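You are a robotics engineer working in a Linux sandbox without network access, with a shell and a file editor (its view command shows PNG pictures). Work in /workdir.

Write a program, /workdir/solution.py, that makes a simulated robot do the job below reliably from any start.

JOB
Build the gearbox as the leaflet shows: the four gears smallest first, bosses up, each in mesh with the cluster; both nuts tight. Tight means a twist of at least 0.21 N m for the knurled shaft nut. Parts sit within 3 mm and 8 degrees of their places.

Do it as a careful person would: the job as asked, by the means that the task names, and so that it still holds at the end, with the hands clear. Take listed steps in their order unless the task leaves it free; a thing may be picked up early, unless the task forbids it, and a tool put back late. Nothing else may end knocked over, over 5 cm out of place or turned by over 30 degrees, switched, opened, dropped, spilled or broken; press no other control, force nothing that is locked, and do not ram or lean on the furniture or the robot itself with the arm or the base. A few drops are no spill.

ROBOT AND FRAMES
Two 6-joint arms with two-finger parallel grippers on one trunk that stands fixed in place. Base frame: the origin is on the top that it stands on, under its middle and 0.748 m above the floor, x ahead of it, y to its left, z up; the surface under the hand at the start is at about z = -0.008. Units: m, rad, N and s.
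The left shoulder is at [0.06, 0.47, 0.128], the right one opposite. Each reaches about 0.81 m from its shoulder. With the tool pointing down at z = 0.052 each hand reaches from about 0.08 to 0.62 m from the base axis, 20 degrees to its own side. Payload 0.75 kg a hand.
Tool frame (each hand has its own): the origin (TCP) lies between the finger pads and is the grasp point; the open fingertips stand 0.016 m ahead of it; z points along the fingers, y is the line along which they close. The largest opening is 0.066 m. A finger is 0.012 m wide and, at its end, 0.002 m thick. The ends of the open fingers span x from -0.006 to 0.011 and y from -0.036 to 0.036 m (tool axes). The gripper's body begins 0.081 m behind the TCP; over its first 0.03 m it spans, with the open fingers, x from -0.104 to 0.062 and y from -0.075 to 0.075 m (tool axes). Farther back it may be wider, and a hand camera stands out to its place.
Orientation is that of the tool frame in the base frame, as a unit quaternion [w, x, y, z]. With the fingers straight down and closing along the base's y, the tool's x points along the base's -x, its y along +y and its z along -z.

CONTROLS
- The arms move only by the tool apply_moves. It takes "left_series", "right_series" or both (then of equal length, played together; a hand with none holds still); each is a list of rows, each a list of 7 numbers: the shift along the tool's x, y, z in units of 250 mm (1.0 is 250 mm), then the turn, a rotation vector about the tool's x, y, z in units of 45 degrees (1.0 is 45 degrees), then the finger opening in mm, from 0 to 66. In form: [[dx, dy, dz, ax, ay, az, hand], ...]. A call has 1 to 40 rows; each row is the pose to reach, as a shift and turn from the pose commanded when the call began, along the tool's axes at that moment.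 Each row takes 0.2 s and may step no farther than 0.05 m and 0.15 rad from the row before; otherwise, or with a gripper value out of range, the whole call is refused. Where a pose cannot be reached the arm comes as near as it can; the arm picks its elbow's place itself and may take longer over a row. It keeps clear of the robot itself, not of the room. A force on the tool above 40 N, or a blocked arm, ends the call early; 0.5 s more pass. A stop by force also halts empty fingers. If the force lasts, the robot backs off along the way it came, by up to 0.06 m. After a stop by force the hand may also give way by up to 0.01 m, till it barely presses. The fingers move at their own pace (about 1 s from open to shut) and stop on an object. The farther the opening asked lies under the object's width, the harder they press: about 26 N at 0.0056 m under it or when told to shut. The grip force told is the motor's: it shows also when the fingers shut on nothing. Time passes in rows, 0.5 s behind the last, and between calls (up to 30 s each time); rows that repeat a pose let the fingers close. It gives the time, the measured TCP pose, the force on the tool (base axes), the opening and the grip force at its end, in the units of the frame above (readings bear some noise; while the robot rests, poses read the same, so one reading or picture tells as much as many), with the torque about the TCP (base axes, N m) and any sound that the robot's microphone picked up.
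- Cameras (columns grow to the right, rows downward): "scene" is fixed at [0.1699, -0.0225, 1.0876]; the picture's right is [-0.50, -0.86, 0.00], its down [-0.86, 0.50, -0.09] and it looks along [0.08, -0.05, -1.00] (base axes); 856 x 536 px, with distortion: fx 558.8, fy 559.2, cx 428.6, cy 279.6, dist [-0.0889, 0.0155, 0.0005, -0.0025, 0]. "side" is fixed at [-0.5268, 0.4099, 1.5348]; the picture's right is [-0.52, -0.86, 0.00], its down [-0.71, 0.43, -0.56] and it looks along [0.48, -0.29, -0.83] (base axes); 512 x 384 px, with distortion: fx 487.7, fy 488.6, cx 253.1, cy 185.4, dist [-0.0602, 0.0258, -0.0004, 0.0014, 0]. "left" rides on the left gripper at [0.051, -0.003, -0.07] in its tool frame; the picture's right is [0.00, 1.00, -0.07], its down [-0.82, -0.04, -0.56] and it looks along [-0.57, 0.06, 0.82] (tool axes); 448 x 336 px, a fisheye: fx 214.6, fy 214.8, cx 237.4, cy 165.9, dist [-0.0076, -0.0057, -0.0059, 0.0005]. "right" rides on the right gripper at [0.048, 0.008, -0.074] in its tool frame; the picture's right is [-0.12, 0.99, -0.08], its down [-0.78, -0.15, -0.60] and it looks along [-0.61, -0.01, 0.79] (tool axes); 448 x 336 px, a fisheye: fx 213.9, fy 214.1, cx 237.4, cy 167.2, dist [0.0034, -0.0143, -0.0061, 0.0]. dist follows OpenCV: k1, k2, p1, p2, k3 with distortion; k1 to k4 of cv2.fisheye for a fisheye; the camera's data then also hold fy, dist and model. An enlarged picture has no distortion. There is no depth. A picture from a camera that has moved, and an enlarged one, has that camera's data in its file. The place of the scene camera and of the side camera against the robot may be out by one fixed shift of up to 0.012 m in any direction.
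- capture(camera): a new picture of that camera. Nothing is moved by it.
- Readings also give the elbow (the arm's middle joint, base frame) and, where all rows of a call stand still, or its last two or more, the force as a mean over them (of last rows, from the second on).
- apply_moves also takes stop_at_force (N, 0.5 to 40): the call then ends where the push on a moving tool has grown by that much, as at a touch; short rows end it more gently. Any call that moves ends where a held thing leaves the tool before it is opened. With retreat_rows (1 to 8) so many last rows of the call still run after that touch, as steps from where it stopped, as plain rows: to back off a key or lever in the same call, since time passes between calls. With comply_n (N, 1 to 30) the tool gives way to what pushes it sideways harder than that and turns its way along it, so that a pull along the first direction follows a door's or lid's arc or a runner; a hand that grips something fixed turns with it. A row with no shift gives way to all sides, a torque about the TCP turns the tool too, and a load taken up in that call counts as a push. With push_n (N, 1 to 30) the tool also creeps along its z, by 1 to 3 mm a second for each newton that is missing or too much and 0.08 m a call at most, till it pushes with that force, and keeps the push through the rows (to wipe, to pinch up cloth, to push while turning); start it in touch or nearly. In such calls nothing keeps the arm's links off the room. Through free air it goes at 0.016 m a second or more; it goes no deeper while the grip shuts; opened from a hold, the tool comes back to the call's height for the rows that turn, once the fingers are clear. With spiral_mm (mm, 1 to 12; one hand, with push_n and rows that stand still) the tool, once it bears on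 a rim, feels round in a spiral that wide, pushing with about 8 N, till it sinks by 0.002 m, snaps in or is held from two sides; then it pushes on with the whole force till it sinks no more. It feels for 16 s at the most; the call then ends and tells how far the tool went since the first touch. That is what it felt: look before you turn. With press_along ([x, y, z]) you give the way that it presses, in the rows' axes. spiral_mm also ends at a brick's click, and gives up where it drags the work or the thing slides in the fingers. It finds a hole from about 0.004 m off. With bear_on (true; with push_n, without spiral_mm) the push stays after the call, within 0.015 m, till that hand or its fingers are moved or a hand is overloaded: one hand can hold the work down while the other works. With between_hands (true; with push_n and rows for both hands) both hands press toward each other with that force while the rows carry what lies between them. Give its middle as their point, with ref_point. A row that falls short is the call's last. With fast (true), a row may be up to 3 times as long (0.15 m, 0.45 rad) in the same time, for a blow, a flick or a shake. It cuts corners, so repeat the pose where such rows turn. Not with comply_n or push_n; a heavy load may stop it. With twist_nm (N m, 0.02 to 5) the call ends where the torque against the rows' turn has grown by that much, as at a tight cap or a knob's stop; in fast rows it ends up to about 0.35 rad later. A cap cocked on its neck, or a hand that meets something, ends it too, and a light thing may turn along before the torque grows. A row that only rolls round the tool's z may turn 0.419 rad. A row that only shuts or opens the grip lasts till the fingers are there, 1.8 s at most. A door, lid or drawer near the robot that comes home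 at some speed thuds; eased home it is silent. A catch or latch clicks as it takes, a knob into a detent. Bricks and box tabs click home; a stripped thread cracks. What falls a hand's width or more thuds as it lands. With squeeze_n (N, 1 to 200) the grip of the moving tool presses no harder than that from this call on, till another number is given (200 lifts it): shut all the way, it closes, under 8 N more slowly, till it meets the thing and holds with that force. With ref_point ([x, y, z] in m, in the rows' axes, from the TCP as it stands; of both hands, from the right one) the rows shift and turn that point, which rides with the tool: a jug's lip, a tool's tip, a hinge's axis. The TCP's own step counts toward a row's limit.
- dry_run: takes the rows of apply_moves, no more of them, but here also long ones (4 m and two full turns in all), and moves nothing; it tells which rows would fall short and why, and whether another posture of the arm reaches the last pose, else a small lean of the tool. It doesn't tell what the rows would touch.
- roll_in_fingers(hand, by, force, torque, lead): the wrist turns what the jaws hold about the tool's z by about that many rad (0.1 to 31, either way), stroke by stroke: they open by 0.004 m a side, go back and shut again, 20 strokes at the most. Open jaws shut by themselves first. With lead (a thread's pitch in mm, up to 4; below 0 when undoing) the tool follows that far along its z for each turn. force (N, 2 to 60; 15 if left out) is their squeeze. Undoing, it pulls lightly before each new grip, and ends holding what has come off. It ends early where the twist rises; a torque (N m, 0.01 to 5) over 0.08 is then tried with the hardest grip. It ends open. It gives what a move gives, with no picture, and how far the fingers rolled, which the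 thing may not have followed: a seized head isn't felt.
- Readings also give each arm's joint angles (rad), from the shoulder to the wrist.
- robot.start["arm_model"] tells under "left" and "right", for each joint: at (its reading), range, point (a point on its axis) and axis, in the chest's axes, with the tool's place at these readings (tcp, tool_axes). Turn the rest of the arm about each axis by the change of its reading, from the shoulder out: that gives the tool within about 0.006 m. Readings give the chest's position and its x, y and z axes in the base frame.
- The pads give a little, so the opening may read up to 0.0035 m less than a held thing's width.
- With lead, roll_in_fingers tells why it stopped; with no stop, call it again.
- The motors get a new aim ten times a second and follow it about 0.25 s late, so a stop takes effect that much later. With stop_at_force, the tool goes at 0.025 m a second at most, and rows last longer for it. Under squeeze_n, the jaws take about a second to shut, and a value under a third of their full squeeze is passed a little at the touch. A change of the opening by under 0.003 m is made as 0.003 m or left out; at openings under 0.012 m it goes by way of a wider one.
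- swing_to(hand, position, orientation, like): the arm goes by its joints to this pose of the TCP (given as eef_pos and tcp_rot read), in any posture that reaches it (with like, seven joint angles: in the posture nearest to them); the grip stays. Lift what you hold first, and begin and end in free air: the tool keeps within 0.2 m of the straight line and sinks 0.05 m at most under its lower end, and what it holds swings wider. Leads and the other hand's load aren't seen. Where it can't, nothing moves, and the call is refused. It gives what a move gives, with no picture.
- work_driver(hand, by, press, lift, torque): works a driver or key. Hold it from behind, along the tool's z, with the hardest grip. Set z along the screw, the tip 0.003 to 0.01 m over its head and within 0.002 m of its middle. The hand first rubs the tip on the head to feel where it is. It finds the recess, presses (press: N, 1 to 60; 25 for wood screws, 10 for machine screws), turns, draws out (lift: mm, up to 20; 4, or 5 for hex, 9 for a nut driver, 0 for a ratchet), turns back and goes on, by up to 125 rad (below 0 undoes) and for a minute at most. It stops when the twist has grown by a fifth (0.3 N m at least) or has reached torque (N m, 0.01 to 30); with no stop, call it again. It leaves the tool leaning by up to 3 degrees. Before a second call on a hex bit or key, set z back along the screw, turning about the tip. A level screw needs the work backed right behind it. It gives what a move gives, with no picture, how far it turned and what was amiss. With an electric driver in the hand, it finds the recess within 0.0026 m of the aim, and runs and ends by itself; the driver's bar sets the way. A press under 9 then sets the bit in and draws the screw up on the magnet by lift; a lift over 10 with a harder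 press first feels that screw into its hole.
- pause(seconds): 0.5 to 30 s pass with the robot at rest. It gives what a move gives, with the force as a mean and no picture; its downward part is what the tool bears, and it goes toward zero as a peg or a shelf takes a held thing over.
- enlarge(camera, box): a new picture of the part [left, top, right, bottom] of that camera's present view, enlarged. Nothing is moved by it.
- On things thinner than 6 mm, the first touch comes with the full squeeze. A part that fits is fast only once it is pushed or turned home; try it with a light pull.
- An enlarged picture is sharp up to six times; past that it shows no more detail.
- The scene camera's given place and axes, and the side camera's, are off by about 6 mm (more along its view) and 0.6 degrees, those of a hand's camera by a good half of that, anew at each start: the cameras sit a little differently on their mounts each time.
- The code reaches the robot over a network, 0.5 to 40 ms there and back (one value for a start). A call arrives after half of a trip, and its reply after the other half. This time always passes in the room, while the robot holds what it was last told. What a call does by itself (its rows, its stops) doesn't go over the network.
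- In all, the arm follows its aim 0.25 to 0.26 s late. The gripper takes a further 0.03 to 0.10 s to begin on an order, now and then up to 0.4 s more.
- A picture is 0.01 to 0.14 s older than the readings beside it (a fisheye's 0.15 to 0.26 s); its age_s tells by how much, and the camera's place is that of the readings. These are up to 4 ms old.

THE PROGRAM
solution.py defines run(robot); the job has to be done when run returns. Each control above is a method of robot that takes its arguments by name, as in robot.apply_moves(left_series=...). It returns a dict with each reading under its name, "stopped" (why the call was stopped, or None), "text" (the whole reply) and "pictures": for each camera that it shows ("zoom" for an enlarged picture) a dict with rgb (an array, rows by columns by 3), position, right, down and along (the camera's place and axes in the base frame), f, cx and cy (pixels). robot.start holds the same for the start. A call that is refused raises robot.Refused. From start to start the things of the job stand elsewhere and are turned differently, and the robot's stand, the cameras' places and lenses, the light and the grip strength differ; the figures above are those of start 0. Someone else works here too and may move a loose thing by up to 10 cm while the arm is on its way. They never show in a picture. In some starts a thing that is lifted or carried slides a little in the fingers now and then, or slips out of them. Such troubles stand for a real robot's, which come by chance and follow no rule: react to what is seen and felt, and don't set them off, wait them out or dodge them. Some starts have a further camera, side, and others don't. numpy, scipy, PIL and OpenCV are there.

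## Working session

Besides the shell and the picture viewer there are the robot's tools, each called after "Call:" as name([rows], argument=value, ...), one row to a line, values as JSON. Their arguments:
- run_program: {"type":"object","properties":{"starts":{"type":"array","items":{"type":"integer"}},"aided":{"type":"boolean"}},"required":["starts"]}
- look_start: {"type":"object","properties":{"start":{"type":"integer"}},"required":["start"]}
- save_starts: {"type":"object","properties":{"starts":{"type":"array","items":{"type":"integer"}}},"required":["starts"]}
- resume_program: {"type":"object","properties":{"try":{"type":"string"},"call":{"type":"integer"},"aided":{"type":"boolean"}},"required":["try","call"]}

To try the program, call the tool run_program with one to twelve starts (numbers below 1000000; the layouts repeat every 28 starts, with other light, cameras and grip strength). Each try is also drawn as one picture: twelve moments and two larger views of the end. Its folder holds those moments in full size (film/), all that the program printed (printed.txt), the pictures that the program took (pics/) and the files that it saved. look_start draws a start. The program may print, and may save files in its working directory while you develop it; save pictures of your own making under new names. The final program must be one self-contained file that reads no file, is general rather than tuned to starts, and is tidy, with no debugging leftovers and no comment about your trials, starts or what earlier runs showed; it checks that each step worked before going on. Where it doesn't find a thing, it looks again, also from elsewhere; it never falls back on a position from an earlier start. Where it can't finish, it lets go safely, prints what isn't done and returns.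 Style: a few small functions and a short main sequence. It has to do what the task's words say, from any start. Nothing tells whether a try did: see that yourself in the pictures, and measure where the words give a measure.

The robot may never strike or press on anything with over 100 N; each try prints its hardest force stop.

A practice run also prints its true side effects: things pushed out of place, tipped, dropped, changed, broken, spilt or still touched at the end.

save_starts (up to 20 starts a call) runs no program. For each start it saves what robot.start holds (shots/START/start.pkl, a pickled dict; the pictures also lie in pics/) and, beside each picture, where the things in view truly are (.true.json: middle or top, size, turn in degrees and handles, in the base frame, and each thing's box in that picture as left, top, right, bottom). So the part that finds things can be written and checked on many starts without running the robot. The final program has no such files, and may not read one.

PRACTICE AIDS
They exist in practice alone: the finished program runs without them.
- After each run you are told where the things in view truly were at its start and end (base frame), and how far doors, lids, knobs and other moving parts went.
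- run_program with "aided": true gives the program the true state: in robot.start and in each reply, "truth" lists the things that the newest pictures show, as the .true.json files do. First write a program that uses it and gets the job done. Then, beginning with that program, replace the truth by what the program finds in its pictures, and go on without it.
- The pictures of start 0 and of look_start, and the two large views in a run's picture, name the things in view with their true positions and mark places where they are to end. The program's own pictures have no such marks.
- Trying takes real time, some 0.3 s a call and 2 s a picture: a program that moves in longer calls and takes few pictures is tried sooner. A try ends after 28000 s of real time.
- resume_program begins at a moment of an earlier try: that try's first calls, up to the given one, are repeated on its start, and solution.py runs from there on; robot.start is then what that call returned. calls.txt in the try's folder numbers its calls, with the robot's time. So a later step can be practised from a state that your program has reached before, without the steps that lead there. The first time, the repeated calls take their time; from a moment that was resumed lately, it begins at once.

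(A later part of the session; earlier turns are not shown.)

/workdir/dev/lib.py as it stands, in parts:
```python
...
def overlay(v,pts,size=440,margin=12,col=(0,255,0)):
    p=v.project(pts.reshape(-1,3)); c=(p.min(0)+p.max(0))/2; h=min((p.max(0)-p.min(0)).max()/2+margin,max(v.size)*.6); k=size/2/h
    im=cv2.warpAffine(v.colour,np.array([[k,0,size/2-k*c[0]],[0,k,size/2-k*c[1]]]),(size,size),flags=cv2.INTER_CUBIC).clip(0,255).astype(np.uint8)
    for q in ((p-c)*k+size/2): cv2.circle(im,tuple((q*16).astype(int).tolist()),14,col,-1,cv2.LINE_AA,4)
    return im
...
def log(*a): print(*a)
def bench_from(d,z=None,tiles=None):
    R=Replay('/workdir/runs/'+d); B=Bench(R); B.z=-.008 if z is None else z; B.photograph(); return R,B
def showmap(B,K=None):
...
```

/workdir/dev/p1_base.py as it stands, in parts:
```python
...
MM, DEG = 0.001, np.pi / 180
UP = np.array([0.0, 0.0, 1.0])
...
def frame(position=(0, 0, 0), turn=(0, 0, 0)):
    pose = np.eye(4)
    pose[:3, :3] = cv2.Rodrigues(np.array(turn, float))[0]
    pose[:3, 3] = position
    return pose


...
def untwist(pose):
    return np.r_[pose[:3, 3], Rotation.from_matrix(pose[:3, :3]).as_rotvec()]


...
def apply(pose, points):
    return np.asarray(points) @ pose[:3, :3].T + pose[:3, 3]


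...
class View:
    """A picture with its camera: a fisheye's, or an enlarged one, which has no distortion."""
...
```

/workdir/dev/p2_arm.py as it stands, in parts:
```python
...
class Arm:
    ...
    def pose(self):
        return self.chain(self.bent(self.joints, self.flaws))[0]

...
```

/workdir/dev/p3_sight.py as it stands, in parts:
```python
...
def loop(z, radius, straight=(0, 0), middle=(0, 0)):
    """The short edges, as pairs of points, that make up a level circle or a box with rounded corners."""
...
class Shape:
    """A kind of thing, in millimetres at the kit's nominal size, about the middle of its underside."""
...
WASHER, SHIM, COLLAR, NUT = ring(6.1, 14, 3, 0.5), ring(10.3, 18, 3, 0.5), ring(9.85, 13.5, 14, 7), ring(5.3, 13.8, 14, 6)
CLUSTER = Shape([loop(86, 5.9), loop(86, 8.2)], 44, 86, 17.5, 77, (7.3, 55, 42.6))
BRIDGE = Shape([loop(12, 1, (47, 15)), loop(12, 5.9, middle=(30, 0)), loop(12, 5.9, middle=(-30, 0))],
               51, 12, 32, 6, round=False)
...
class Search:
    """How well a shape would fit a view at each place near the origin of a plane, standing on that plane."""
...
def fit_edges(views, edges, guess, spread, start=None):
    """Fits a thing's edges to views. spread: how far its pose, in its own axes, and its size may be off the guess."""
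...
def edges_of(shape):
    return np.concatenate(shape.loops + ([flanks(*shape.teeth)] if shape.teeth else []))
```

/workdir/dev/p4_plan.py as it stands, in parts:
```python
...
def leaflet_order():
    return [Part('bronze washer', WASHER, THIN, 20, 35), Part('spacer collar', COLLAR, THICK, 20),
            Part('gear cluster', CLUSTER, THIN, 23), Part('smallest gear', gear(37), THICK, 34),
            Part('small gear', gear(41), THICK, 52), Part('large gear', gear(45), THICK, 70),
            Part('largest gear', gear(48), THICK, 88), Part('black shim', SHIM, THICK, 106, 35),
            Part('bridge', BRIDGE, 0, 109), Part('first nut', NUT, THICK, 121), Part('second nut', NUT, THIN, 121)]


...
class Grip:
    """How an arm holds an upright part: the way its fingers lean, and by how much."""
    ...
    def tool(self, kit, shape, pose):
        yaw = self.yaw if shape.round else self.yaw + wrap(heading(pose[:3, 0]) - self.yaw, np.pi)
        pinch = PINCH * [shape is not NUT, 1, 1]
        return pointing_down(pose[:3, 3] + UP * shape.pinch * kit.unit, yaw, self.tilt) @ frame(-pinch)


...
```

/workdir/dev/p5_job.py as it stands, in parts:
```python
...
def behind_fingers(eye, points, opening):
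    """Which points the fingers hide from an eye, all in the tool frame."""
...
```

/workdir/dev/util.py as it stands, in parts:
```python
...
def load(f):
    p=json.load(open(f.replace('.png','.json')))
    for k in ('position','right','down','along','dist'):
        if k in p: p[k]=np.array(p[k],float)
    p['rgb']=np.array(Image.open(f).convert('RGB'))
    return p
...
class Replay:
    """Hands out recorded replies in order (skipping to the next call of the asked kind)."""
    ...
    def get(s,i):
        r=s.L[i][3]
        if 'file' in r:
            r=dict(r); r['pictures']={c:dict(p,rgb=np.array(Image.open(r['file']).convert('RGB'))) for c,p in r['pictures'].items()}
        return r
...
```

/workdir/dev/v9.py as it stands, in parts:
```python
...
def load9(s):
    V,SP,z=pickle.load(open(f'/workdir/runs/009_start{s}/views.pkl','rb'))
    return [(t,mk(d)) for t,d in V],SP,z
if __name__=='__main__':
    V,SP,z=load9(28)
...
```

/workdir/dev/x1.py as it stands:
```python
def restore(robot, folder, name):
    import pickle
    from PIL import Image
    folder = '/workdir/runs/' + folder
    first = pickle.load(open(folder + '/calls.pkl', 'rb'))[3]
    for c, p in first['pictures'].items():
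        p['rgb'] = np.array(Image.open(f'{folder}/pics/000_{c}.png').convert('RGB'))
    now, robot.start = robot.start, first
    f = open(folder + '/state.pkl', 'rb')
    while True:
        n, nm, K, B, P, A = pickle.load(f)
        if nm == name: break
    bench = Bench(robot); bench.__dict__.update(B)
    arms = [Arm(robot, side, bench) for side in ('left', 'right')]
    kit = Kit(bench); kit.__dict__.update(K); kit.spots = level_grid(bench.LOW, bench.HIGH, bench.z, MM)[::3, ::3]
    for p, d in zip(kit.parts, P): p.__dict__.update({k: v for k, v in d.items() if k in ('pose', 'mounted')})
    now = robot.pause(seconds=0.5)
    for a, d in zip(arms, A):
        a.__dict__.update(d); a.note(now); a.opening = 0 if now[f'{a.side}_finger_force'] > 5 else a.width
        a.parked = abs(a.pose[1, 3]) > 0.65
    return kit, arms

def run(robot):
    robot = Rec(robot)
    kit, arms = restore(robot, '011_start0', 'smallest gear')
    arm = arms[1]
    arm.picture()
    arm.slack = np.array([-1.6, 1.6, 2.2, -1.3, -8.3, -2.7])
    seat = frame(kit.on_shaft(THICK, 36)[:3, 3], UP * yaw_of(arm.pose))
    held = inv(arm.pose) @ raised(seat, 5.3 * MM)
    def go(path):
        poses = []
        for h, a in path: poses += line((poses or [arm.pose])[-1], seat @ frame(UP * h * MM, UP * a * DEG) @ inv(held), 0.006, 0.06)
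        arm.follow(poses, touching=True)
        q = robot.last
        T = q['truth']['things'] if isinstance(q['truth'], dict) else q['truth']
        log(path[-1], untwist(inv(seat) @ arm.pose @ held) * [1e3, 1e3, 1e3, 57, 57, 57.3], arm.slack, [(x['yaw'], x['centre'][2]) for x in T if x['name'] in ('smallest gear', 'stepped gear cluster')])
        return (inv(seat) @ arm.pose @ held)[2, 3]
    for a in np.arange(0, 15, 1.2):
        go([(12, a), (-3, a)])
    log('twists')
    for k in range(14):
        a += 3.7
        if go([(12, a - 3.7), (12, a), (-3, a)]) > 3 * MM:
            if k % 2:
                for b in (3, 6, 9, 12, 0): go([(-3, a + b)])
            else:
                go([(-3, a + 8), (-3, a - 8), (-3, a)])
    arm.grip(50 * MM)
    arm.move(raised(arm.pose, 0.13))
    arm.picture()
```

View /workdir/pics/a.png

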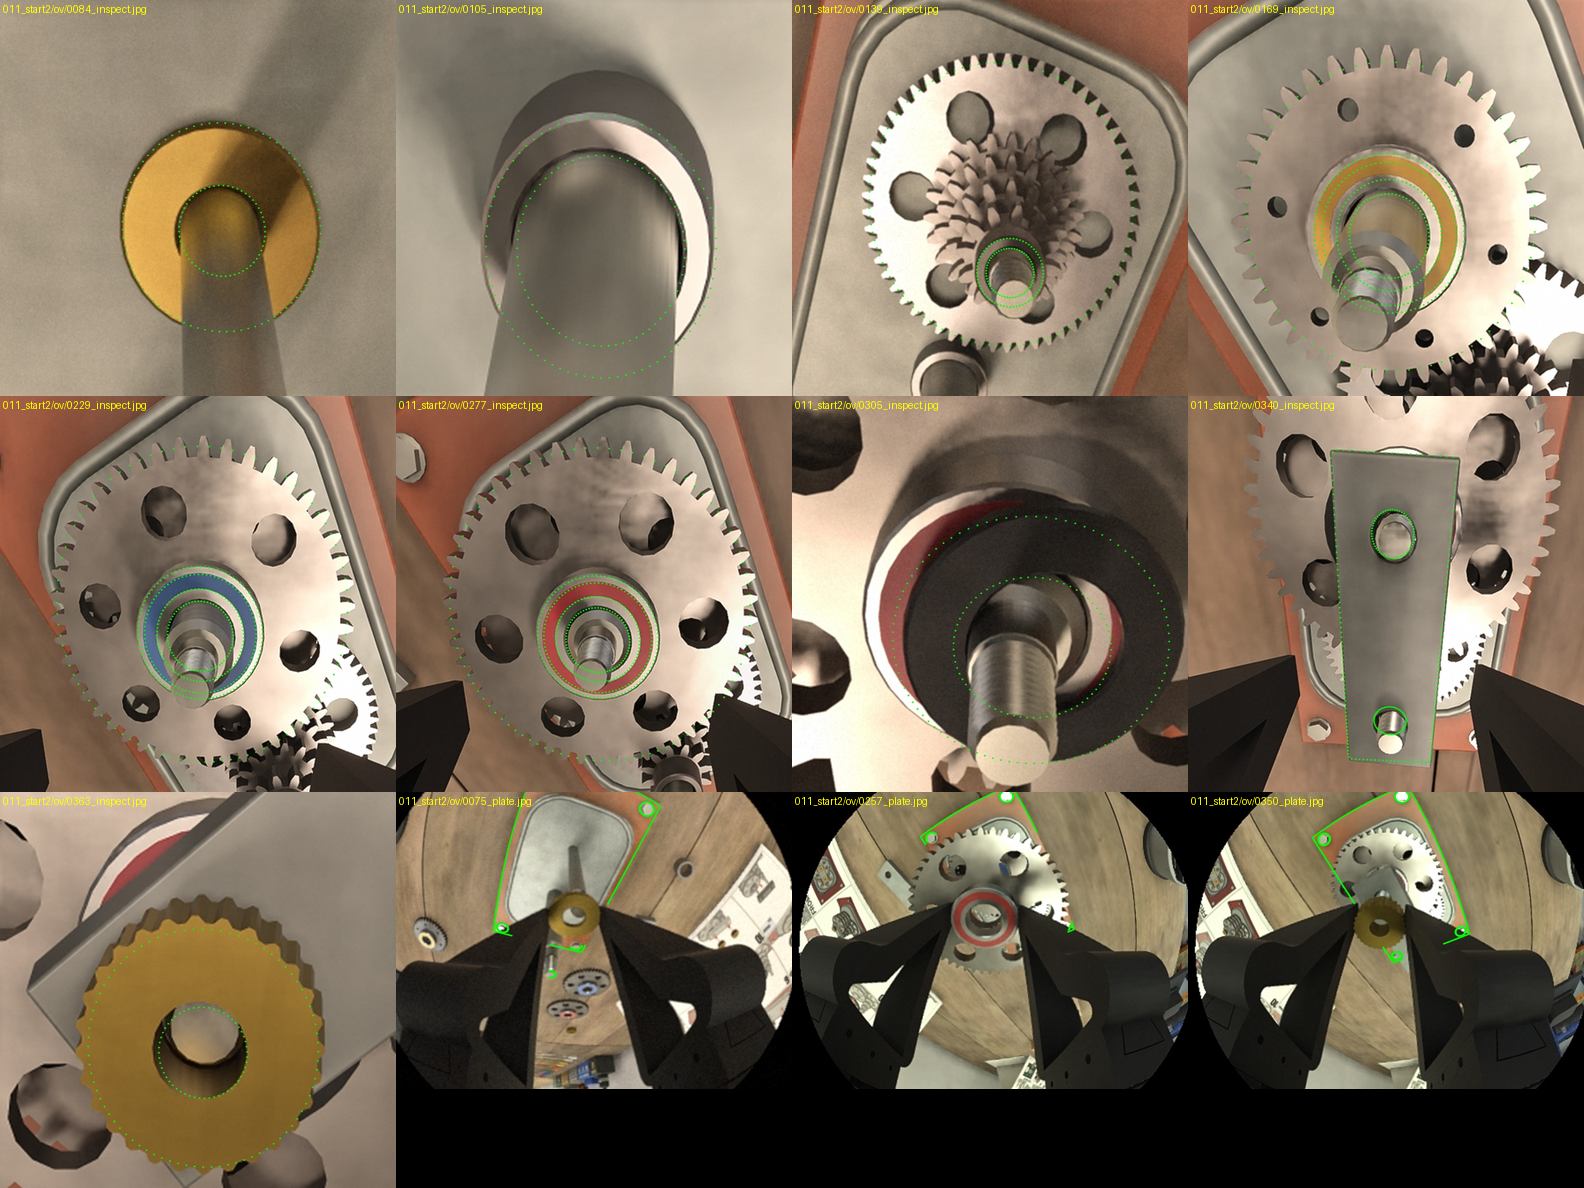

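```bash
cd /workdir/dev
cat > h1.py <<'E'
from lib import *
import re
def held_set(runs):
    out=[]
    for d in runs:
        d='/workdir/runs/'+d; R=Replay(d); poses={}
        f=open(d+'/views.pkl','rb')
        while True:
            try: n,name,p=pickle.load(f); poses[n,name]=p
            except EOFError: break
        unit=pickle.load(open(d+'/state.pkl','rb'))[2]['unit']
        for l in open(d+'/log.txt'):
            n=int(l[1:4]) if l[0]=='[' else -1
            m=re.search(r'plan (.*?) \d+ \(.*\) (left|right) \[\s*(\S+)',l)
            if m: part=[p for p in leaflet_order() if p.name==m[1]][0]; side=m[2]; tilt=float(m[3])*DEG; k=0
            if '  held' in l:
                v=View(R.get(n)['pictures']['zoom']); v.pose=poses[n,'held']; w=float(re.search(r'w (\S+)/',l)[1])*MM
                out.append((d[-7:]+':%d'%n,part,side,tilt,unit,w,v,k)); k+=1
    return out
def feet(shape):
    if shape is BRIDGE: return [loop(0,1,(47,15))]
    if shape is WASHER: return [loop(0,14),loop(0,6.1)[:,::-1]]
    if shape is SHIM: return [loop(0,18),loop(0,10.3)[:,::-1]]
    if shape in (NUT,COLLAR): return [loop(0,shape.radius)]
    return []
def facing(shape,eye):
    s=copy(shape); s.loops=list(shape.loops)
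    for e in feet(shape):
        s.loops.append(e[np.cross(eye-e[:,0],e[:,1]-e[:,0])[:,2]>0])
    return s
Shape.__eq__=lambda a,b:a is b
if __name__=='__main__':
  D=held_set(['011_start0','011_start2','011_start3'])
  class K: pass
  for tag,part,side,tilt,unit,w,view,k in D:
    K.unit=unit; shape=part.shape; t=time.time()
    meant=inv(Grip(None,0,tilt).tool(K,shape,np.eye(4)))
    sh=facing(shape,apply(inv(meant),view.pose[:3,3])/unit)
    pivot=frame(UP*shape.pinch*unit); yaws=[0] if shape.round else np.array([-2,0,2])*DEG
    best=None
    for slide in np.arange(-6,4,1.5):
        for lean in np.arange(-9,10,1.5 if shape is CLUSTER else 3):
            s=Search(view,sh,unit,meant@pivot@frame(UP*slide*MM,(0,lean*DEG,0))@inv(pivot),np.array([9,3])*MM,0.6*MM,yaws).best()
            s.score*=1-0.008*abs(slide)-0.008*abs(lean)
            if best is None or s.score>best.score: best=s
    edges=edges_of(sh)*unit; edges=edges[~behind_fingers(view.pose[:3,3],apply(best.pose,edges[:,0]),w)]
    fitted,_=fit_edges([view],apply(inv(pivot),edges),best.pose@pivot,[2*MM,1*MM,2*MM,0.5*DEG,3*DEG,2*DEG,0])
    held=fitted@inv(pivot); sc=[1e3,1e3,1e3,57.3,57.3,57.3]
    print(tag,part.name[:9],side[0],int(tilt/DEG+.5),k,f'{best.score:.2f}',(untwist(inv(meant)@best.pose)*sc)[[0,2,4]].round(1),(untwist(inv(meant)@held)*sc)[:5].round(1),f'{time.time()-t:.1f}')
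E
python h1.py
```

```text
_start0:75 bronze wa l 20 0 0.67 [ 2.4 -0.   0. ] [1.9 0.7 0.4 0.3 0.1] 0.3
_start0:77 bronze wa l 20 1 0.57 [ 4.2 -1.5  0. ] [ 2.1  0.7  0.2  0.2 -0.1] 0.3
_start0:108 spacer co r 10 0 0.57 [ 0.6 -0.  -0. ] [ 0.9  0.3  0.7  0.  -1.9] 0.3
_start0:110 spacer co r 10 1 0.52 [ 1.6  0.1 -3. ] [ 0.9  0.4  0.5  0.1 -1.6] 0.3
_start0:131 gear clus l 30 0 0.71 [ 1.8 -3.   0. ] [ 1.4  0.3 -2.6 -0.1 -0.1] 1.7
_start0:133 gear clus l 30 1 0.64 [ 1.8 -3.   0. ] [ 0.5  0.3 -1.8 -0.1 -0.4] 1.7
_start0:149 gear clus l 30 2 0.64 [-0.6 -1.5 -0. ] [-1.   0.2 -1.2 -0.2  0.2] 1.7
_start0:179 smallest  l 0 0 0.50 [ 1.2 -1.5  0. ] [ 0.4  0.5  0.8 -0.2 -0.8] 0.8
_start0:181 smallest  l 0 1 0.46 [ 1.8 -1.5  0. ] [ 0.5  0.6  0.7  0.5 -0.6] 0.8
_start0:195 smallest  r 10 0 0.47 [ 1.3  0.1 -3. ] [-0.3  0.5  1.7 -0.1 -1.1] 0.9
_start0:197 smallest  r 10 1 0.43 [ 3.1 -2.9 -3. ] [ 3.9  1.  -2.7  0.8 -5. ] 0.8
_start0:218 small gea r 0 0 0.46 [ 2.4 -1.5  0. ] [ 4.9  1.1 -3.4  0.6 -5.6] 0.9
_start0:220 small gea r 0 1 0.40 [0.6 0.  0. ] [ 0.1 -0.7  0.1 -1.9  2.5] 0.9
_start0:261 large gea r 0 0 0.45 [ 0. -3.  0.] [ 2.8  1.  -5.4  0.6 -5.7] 1.0
_start0:281 large gea r 0 0 0.49 [ 1.8 -1.5  0. ] [ 4.5  1.2 -3.4  0.9 -5.9] 1.0
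_start0:283 large gea r 0 1 0.47 [ 2.4 -1.5  0. ] [ 4.3  1.  -3.2  0.2 -5.2] 1.1
_start0:301 largest g r 0 0 0.52 [ 1.9 -2.9 -3. ] [-0.3  0.6  0.5  0.3 -0.5] 1.1
_start0:303 largest g r 0 1 0.49 [-0.6 -1.5  0. ] [ 0.8 -1.  -2.7 -1.7 -1.5] 1.1
_start0:326 black shi l 0 0 0.74 [1.8 0.  0. ] [ 1.6  0.6  0.2 -0.3  0.3] 0.4
_start0:328 black shi l 0 1 0.73 [1.8 0.  0. ] [ 1.5  0.5  0.4 -0.4  0.6] 0.3
_start0:372 bridge r 10 0 0.63 [ 0.  -1.5 -0. ] [ 0.2  0.5 -1.6 -0.1  0.1] 2.5
_start0:374 bridge r 10 1 0.61 [ 0.  -1.5 -0. ] [ 0.1  0.4 -1.6  0.1  0.1] 2.4
_start0:397 first nut r 0 0 0.58 [ 3.  -1.5  0. ] [ 3.2  0.3 -1.1 -0.2 -2.3] 0.3
_start0:399 first nut r 0 1 0.50 [ 4.5 -2.8 -3. ] [ 4.4  0.  -2.4 -0.3 -4.2] 0.3
_start0:425 second nu l 0 0 0.50 [ 2.1  0.1 -3. ] [ 1.7  0.5  0.2 -0.2 -2. ] 0.3
_start0:427 second nu l 0 1 0.57 [ 5.1 -1.2 -3. ] [ 5.4  0.5 -1.4  0.1 -2.9] 0.3
_start0:447 second nu r 0 0 0.68 [ 1.2 -1.5  0. ] [ 1.4  0.3 -1.3 -0.3 -3.2] 0.3
_start0:449 second nu r 0 1 0.54 [-0.  0.  0.] [ 0.3  0.5 -0.3  0.  -1.3] 0.3
_start2:72 bronze wa l 10 0 0.57 [ 1.8 -1.5 -0. ] [ 0.1  0.6  0.4 -0.4  2.1] 0.3
_start2:74 bronze wa l 10 1 0.54 [ 0.6 -3.  -0. ] [-0.2  0.6 -1.7 -0.6 -0.7] 0.3
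_start2:92 spacer co r 20 0 0.52 [ 3.3  0.2 -3. ] [ 3.2  0.5  0.1 -0.1 -1.8] 0.3
_start2:94 spacer co r 20 1 0.48 [3. 0. 0.] [ 3.6  0.4 -0.1  0.9 -1.8] 0.3
_start2:113 gear clus l 0 0 0.63 [ 0.6 -1.5  0. ] [-0.1  0.7  1.5  0.1 -0.7] 1.5
_start2:115 gear clus l 0 1 0.66 [ 0.6 -1.5  0. ] [-0.3  0.6  1.7  0.1 -0.6] 1.6
_start2:147 smallest  r 0 0 0.54 [1.2 0.  0. ] [ 0.2  0.8  2.   0.7 -0.5] 0.7
_start2:149 smallest  r 0 1 0.41 [ 1.8 -1.5  0. ] [ 4.  -0.7 -2.7 -0.3 -5.7] 0.7
_start2:177 small gea l 10 0 0.60 [ 1.9  0.1 -3. ] [-0.1  0.5  1.8 -0.3 -0.5] 0.9
_start2:179 small gea l 10 1 0.50 [ 1.9 -4.4 -3. ] [-0.2  0.6 -2.6  0.1 -0.1] 0.8
_start2:208 large gea r 0 0 0.51 [ 1.8 -3.   0. ] [ 1.1  0.5 -0.5  0.  -0.9] 1.0
_start2:210 large gea r 0 1 0.44 [ 3.1 -2.9 -3. ] [ 0.5  0.6  0.2 -0.1 -0.4] 1.0
_start2:236 largest g r 0 0 0.53 [ 3.1 -1.4 -3. ] [ 1.3  0.4  0.9 -0.3 -0.7] 1.1
_start2:254 largest g r 0 0 0.54 [1.2 0.  0. ] [ 1.   0.5  1.5 -0.2 -1.2] 1.0
_start2:256 largest g r 0 1 0.47 [ 2.5  0.1 -3. ] [ 0.5  0.5  1.9 -0.1 -0.2] 1.0
_start2:285 black shi l 10 0 0.73 [-0.  0. -0.] [ 0.6  0.6 -0.6 -0.1 -0.2] 0.4
_start2:287 black shi l 10 1 0.69 [ 0.6  0.  -0. ] [ 0.9  0.7 -0.5  0.1 -1.7] 0.4
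_start2:317 bridge r 0 0 0.64 [ 1.8 -1.5  0. ] [ 2.   0.2 -1.4  0.2 -0.1] 1.2
_start2:319 bridge r 0 1 0.60 [ 1.8 -1.5  0. ] [ 1.6  0.5 -0.8 -0.2 -0. ] 1.3
_start2:347 first nut r 0 0 0.45 [ 1.5  0.1 -3. ] [ 1.8  0.2 -0.2 -0.6 -3.1] 0.3
_start2:349 first nut r 0 1 0.57 [ 3.3 -2.8 -3. ] [ 2.7  0.2 -1.3  0.1 -4. ] 0.3
_start2:373 second nu r 0 0 0.52 [2.4 0.  0. ] [ 2.9  0.4  0.2 -0.4 -2.6] 0.3
_start2:375 second nu r 0 1 0.53 [ 3.6  0.3 -6. ] [ 3.6  0.5 -0.2 -0.1 -4.4] 0.3
_start3:70 bronze wa l 10 0 0.61 [ 2.4  0.  -0. ] [ 2.2  1.1  0.3 -0.4 -1.2] 0.3
_start3:72 bronze wa l 10 1 0.59 [ 2.4  0.  -0. ] [ 1.5  1.   1.2 -0.4 -0.2] 0.3
_start3:94 spacer co l 0 0 0.50 [ 1.5 -1.4 -3. ] [ 1.1  1.2 -0.6  0.7 -1.9] 0.3
_start3:96 spacer co l 0 1 0.51 [0.6 0.  0. ] [ 0.8  0.9 -0.1  0.7 -1.8] 0.3
_start3:108 spacer co r 10 0 0.70 [ 1.8 -1.5 -0. ] [ 2.2  0.8 -1.7 -0.  -1.3] 0.3
_start3:110 spacer co r 10 1 0.59 [ 3.3 -2.8 -3. ] [ 2.3  0.8 -1.8 -1.1 -1.6] 0.3
_start3:129 gear clus l 20 0 0.70 [ 0.6 -1.5  0. ] [ 0.1  0.5 -0.7 -0.2 -0.8] 1.4
_start3:131 gear clus l 20 1 0.65 [ 0.6 -1.5  0. ] [-0.2  0.6 -0.3 -0.1 -1. ] 1.4
_start3:164 smallest  r 0 0 0.56 [ 1.2 -1.5  0. ] [-0.5  0.7  1.9  0.1 -0.4] 0.7
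_start3:166 smallest  r 0 1 0.46 [-0.6 -1.5  0. ] [-2.7  0.4  1.4 -0.5  5. ] 0.7
_start3:191 small gea r 0 0 0.48 [0.6 0.  0. ] [ 2.4  2.3 -1.   1.5 -4.1] 0.8
_start3:193 small gea r 0 1 0.41 [-0.5  3.  -3. ] [-0.3  0.7  3.   0.1 -2. ] 0.8
_start3:214 large gea r 0 0 0.49 [ 0.6 -1.5  0. ] [-0.5  0.5 -0.  -0.4 -0.6] 0.9
_start3:216 large gea r 0 1 0.41 [-0.5 -0.  -3. ] [-0.8  0.7  0.4  0.2 -1. ] 0.9
_start3:247 largest g l 20 0 0.56 [ 1.9  0.1 -3. ] [-0.5  0.6  1.4 -0.   0.1] 0.9
_start3:249 largest g l 20 1 0.51 [ 1.2 -0.   0. ] [-0.8  0.6  1.4 -0.   0.3] 1.0
_start3:285 black shi l 20 0 0.70 [ 4.8 -1.2 -3. ] [ 3.2  1.1  0.2 -0.3 -1.5] 0.4
_start3:287 black shi l 20 1 0.71 [ 3. -0.  0.] [ 2.5  1.1  0.6 -0.1 -0.1] 0.4
_start3:316 bridge r 0 0 0.65 [ 1.2 -1.5  0. ] [ 1.3  0.7 -1.  -0.   0. ] 1.2
_start3:318 bridge r 0 1 0.58 [ 1.2 -1.5  0. ] [ 1.   0.7 -0.7  0.1 -0.3] 1.3
_start3:338 first nut r 0 0 0.55 [ 2.1  0.1 -3. ] [ 1.8  0.9  0.9 -0.1 -3.5] 0.3
_start3:340 first nut r 0 1 0.59 [ 2.1  0.1 -3. ] [ 1.5  0.9  1.  -0.  -2.4] 0.3
_start3:355 second nu r 0 0 0.51 [1.2 0.  0. ] [ 1.6  0.7 -0.  -0.1 -2. ] 0.3
_start3:357 second nu r 0 1 0.59 [1.2 0.  0. ] [ 1.3  0.8  0.9  0.2 -2.6] 0.3
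```

```bash
cd /workdir/dev; cat > h2.py <<'E'
from h1 import *
D=held_set(['011_start0','011_start2','011_start3'])
class K: pass
ims=[]
for tag,part,side,tilt,unit,w,view,k in D:
    K.unit=unit; shape=part.shape; t=time.time()
    if shape in (CLUSTER,BRIDGE,WASHER,SHIM): continue
    meant=inv(Grip(None,0,tilt).tool(K,shape,np.eye(4)))
    sh=copy(shape); sh.teeth=()
    eye=apply(inv(meant),view.pose[:3,3])/unit
    if shape.teeth: sh.radius=20; e=None
    else:
        e=loop(0.6,shape.radius); sh.loops=shape.loops+[e[np.cross(eye-e[:,0],e[:,1]-e[:,0])[:,2]>0]]
    pivot=frame(UP*shape.pinch*unit); best=None
    for slide in np.arange(-6,4,1.5):
            s=Search(view,sh,unit,meant@frame(UP*slide*MM),np.array([9,3])*MM,0.35*MM).best()
            s.score*=1-0.008*abs(slide)
            if best is None or s.score>best.score: best=s
    edges=edges_of(sh)*unit; edges=edges[~behind_fingers(view.pose[:3,3],apply(best.pose,edges[:,0]),w)]
    fitted,_=fit_edges([view],apply(inv(pivot),edges),best.pose@pivot,[2*MM,1*MM,2*MM,0.1*DEG,0.1*DEG,0,0])
    held=fitted@inv(pivot); sc=[1e3,1e3,1e3,57.3,57.3,57.3]
    print(tag[6:],part.name[:9],side[0],int(tilt/DEG+.5),k,f'{best.score:.2f}',(untwist(inv(meant)@best.pose)*sc)[[0,2]].round(1),(untwist(inv(meant)@held)*sc)[:5].round(1))
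    if tag in('_start0:195','_start0:220','_start2:256','_start2:177','_start0:447','_start3:108'): ims.append(overlay(view,apply(held,edges[:,0]),520,25))
cv2.imwrite('/workdir/pics/a.png',np.vstack([np.hstack(ims[:3]),np.hstack(ims[3:])])[...,::-1])
E
python h2.py
```

```text
0:108 spacer co r 10 0 0.58 [1. 0.] [ 0.1  0.4  1.3 -0.  -0.2]
0:110 spacer co r 10 1 0.53 [-0.4  1.5] [-0.3  0.5  1.7  0.  -0.1]
0:179 smallest  l 0 0 0.58 [0.3 0. ] [-0.   0.5  1.1 -0.  -0. ]
0:181 smallest  l 0 1 0.67 [-0.4  1.5] [-0.1  0.5  1.3 -0.  -0. ]
0:195 smallest  r 10 0 0.71 [-1.8  3. ] [-1.1  0.5  2.3  0.  -0.1]
0:197 smallest  r 10 1 0.63 [-0.7  1.5] [-1.1  0.5  2.2 -0.  -0.1]
0:218 small gea r 0 0 0.54 [1.4 0. ] [ 0.8  0.5  1.5  0.  -0. ]
0:220 small gea r 0 1 0.57 [0.7 1.5] [ 0.8  0.6  1.6 -0.  -0. ]
0:261 large gea r 0 0 0.54 [-1.8  0. ] [-1.3  0.6 -0.3  0.  -0. ]
0:281 large gea r 0 0 0.55 [-0.   1.5] [ 0.2  0.5  1.7  0.  -0. ]
0:283 large gea r 0 1 0.60 [-0.   1.5] [ 0.3  0.5  1.5 -0.  -0. ]
0:301 largest g r 0 0 0.70 [-0.4  0. ] [-0.5  0.5  0.7  0.  -0. ]
0:303 largest g r 0 1 0.61 [-0.4  0. ] [-0.5  0.5  0.7  0.   0. ]
0:397 first nut r 0 0 0.51 [ 3.1 -1.5] [ 3.2  0.3 -1.7 -0.  -0. ]
0:399 first nut r 0 1 0.42 [ 3.8 -3. ] [ 3.3  0.3 -1.9  0.  -0. ]
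0:425 second nu l 0 0 0.44 [1.4 0. ] [ 1.1  0.6  0.5 -0.  -0. ]
0:427 second nu l 0 1 0.48 [3.5 0. ] [ 3.7  0.5 -0.1  0.   0. ]
0:447 second nu r 0 0 0.58 [-0.  0.] [-0.2  0.5  0.2 -0.  -0. ]
0:449 second nu r 0 1 0.47 [ 0.7 -1.5] [ 0.5  0.4 -1.  -0.  -0.1]
2:92 spacer co r 20 0 0.53 [1.  1.5] [ 0.9  0.6  1.7  0.  -0.1]
2:94 spacer co r 20 1 0.48 [1.  1.5] [ 1.   0.6  1.6  0.  -0.1]
2:147 smallest  r 0 0 0.72 [0.3 1.5] [ 0.1  0.6  2.   0.  -0. ]
2:149 smallest  r 0 1 0.62 [0.3 1.5] [ 0.   0.6  2.2  0.  -0. ]
2:177 small gea l 10 0 0.69 [-1.4  3. ] [-0.4  0.5  2.  -0.1 -0.1]
2:179 small gea l 10 1 0.65 [-0. -3.] [-0.3  0.5 -2.6 -0.   0. ]
2:208 large gea r 0 0 0.62 [0.3 0. ] [ 0.2  0.6  0.4  0.  -0.1]
2:210 large gea r 0 1 0.64 [0.3 0. ] [ 0.2  0.6  0.5 -0.  -0. ]
2:236 largest g r 0 0 0.61 [1.4 0. ] [ 1.   0.5  1.2 -0.  -0. ]
2:254 largest g r 0 0 0.63 [0.3 1.5] [ 0.5  0.6  1.9 -0.  -0. ]
2:256 largest g r 0 1 0.64 [0.7 1.5] [ 0.3  0.6  2.1 -0.  -0. ]
2:347 first nut r 0 0 0.38 [1. 0.] [ 1.2  0.3 -0.4 -0.  -0. ]
2:349 first nut r 0 1 0.49 [1. 0.] [ 0.4  0.5  1.2  0.  -0. ]
2:373 second nu r 0 0 0.41 [2.4 0. ] [ 2.7  0.4 -0.3 -0.  -0. ]
2:375 second nu r 0 1 0.44 [2.4 0. ] [ 2.1  0.6  0.7 -0.  -0. ]
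3:94 spacer co l 0 0 0.60 [0.3 0. ] [ 0.1  0.7  0.4 -0.  -0.1]
3:96 spacer co l 0 1 0.55 [0.3 0. ] [ 0.   0.7  0.7  0.  -0.1]
3:108 spacer co r 10 0 0.67 [ 1.7 -1.5] [ 1.4  0.7 -1.  -0.  -0.1]
3:110 spacer co r 10 1 0.57 [ 1.7 -1.5] [ 1.3  0.8 -1.   0.  -0.1]
3:164 smallest  r 0 0 0.68 [-0.7  1.5] [-0.7  0.7  2.1  0.  -0. ]
3:166 smallest  r 0 1 0.67 [-0.7  1.5] [-0.8  0.7  2.2 -0.  -0. ]
3:191 small gea r 0 0 0.57 [-0.7  3. ] [-0.8  0.7  3.3  0.  -0.1]
3:193 small gea r 0 1 0.66 [-0.7  3. ] [-0.7  0.7  3.2  0.  -0. ]
3:214 large gea r 0 0 0.66 [-1.1  0. ] [-0.9  0.7  0.4 -0.1 -0. ]
3:216 large gea r 0 1 0.67 [-1.1  0. ] [-0.9  0.7  0.3 -0.   0. ]
3:247 largest g l 20 0 0.75 [-0.7  1.5] [-0.5  0.6  1.3  0.   0. ]
3:249 largest g l 20 1 0.71 [-1.1  1.5] [-0.5  0.7  1.3  0.   0. ]
3:338 first nut r 0 0 0.48 [0.7 1.5] [ 0.7  0.8  1.6  0.  -0. ]
3:340 first nut r 0 1 0.53 [0.7 1.5] [ 0.3  0.7  2.2  0.  -0. ]
3:355 second nu r 0 0 0.43 [1. 0.] [ 0.8  0.8  0.5  0.  -0. ]
3:357 second nu r 0 1 0.52 [0.3 1.5] [ 0.1  0.7  1.9  0.  -0.1]
```

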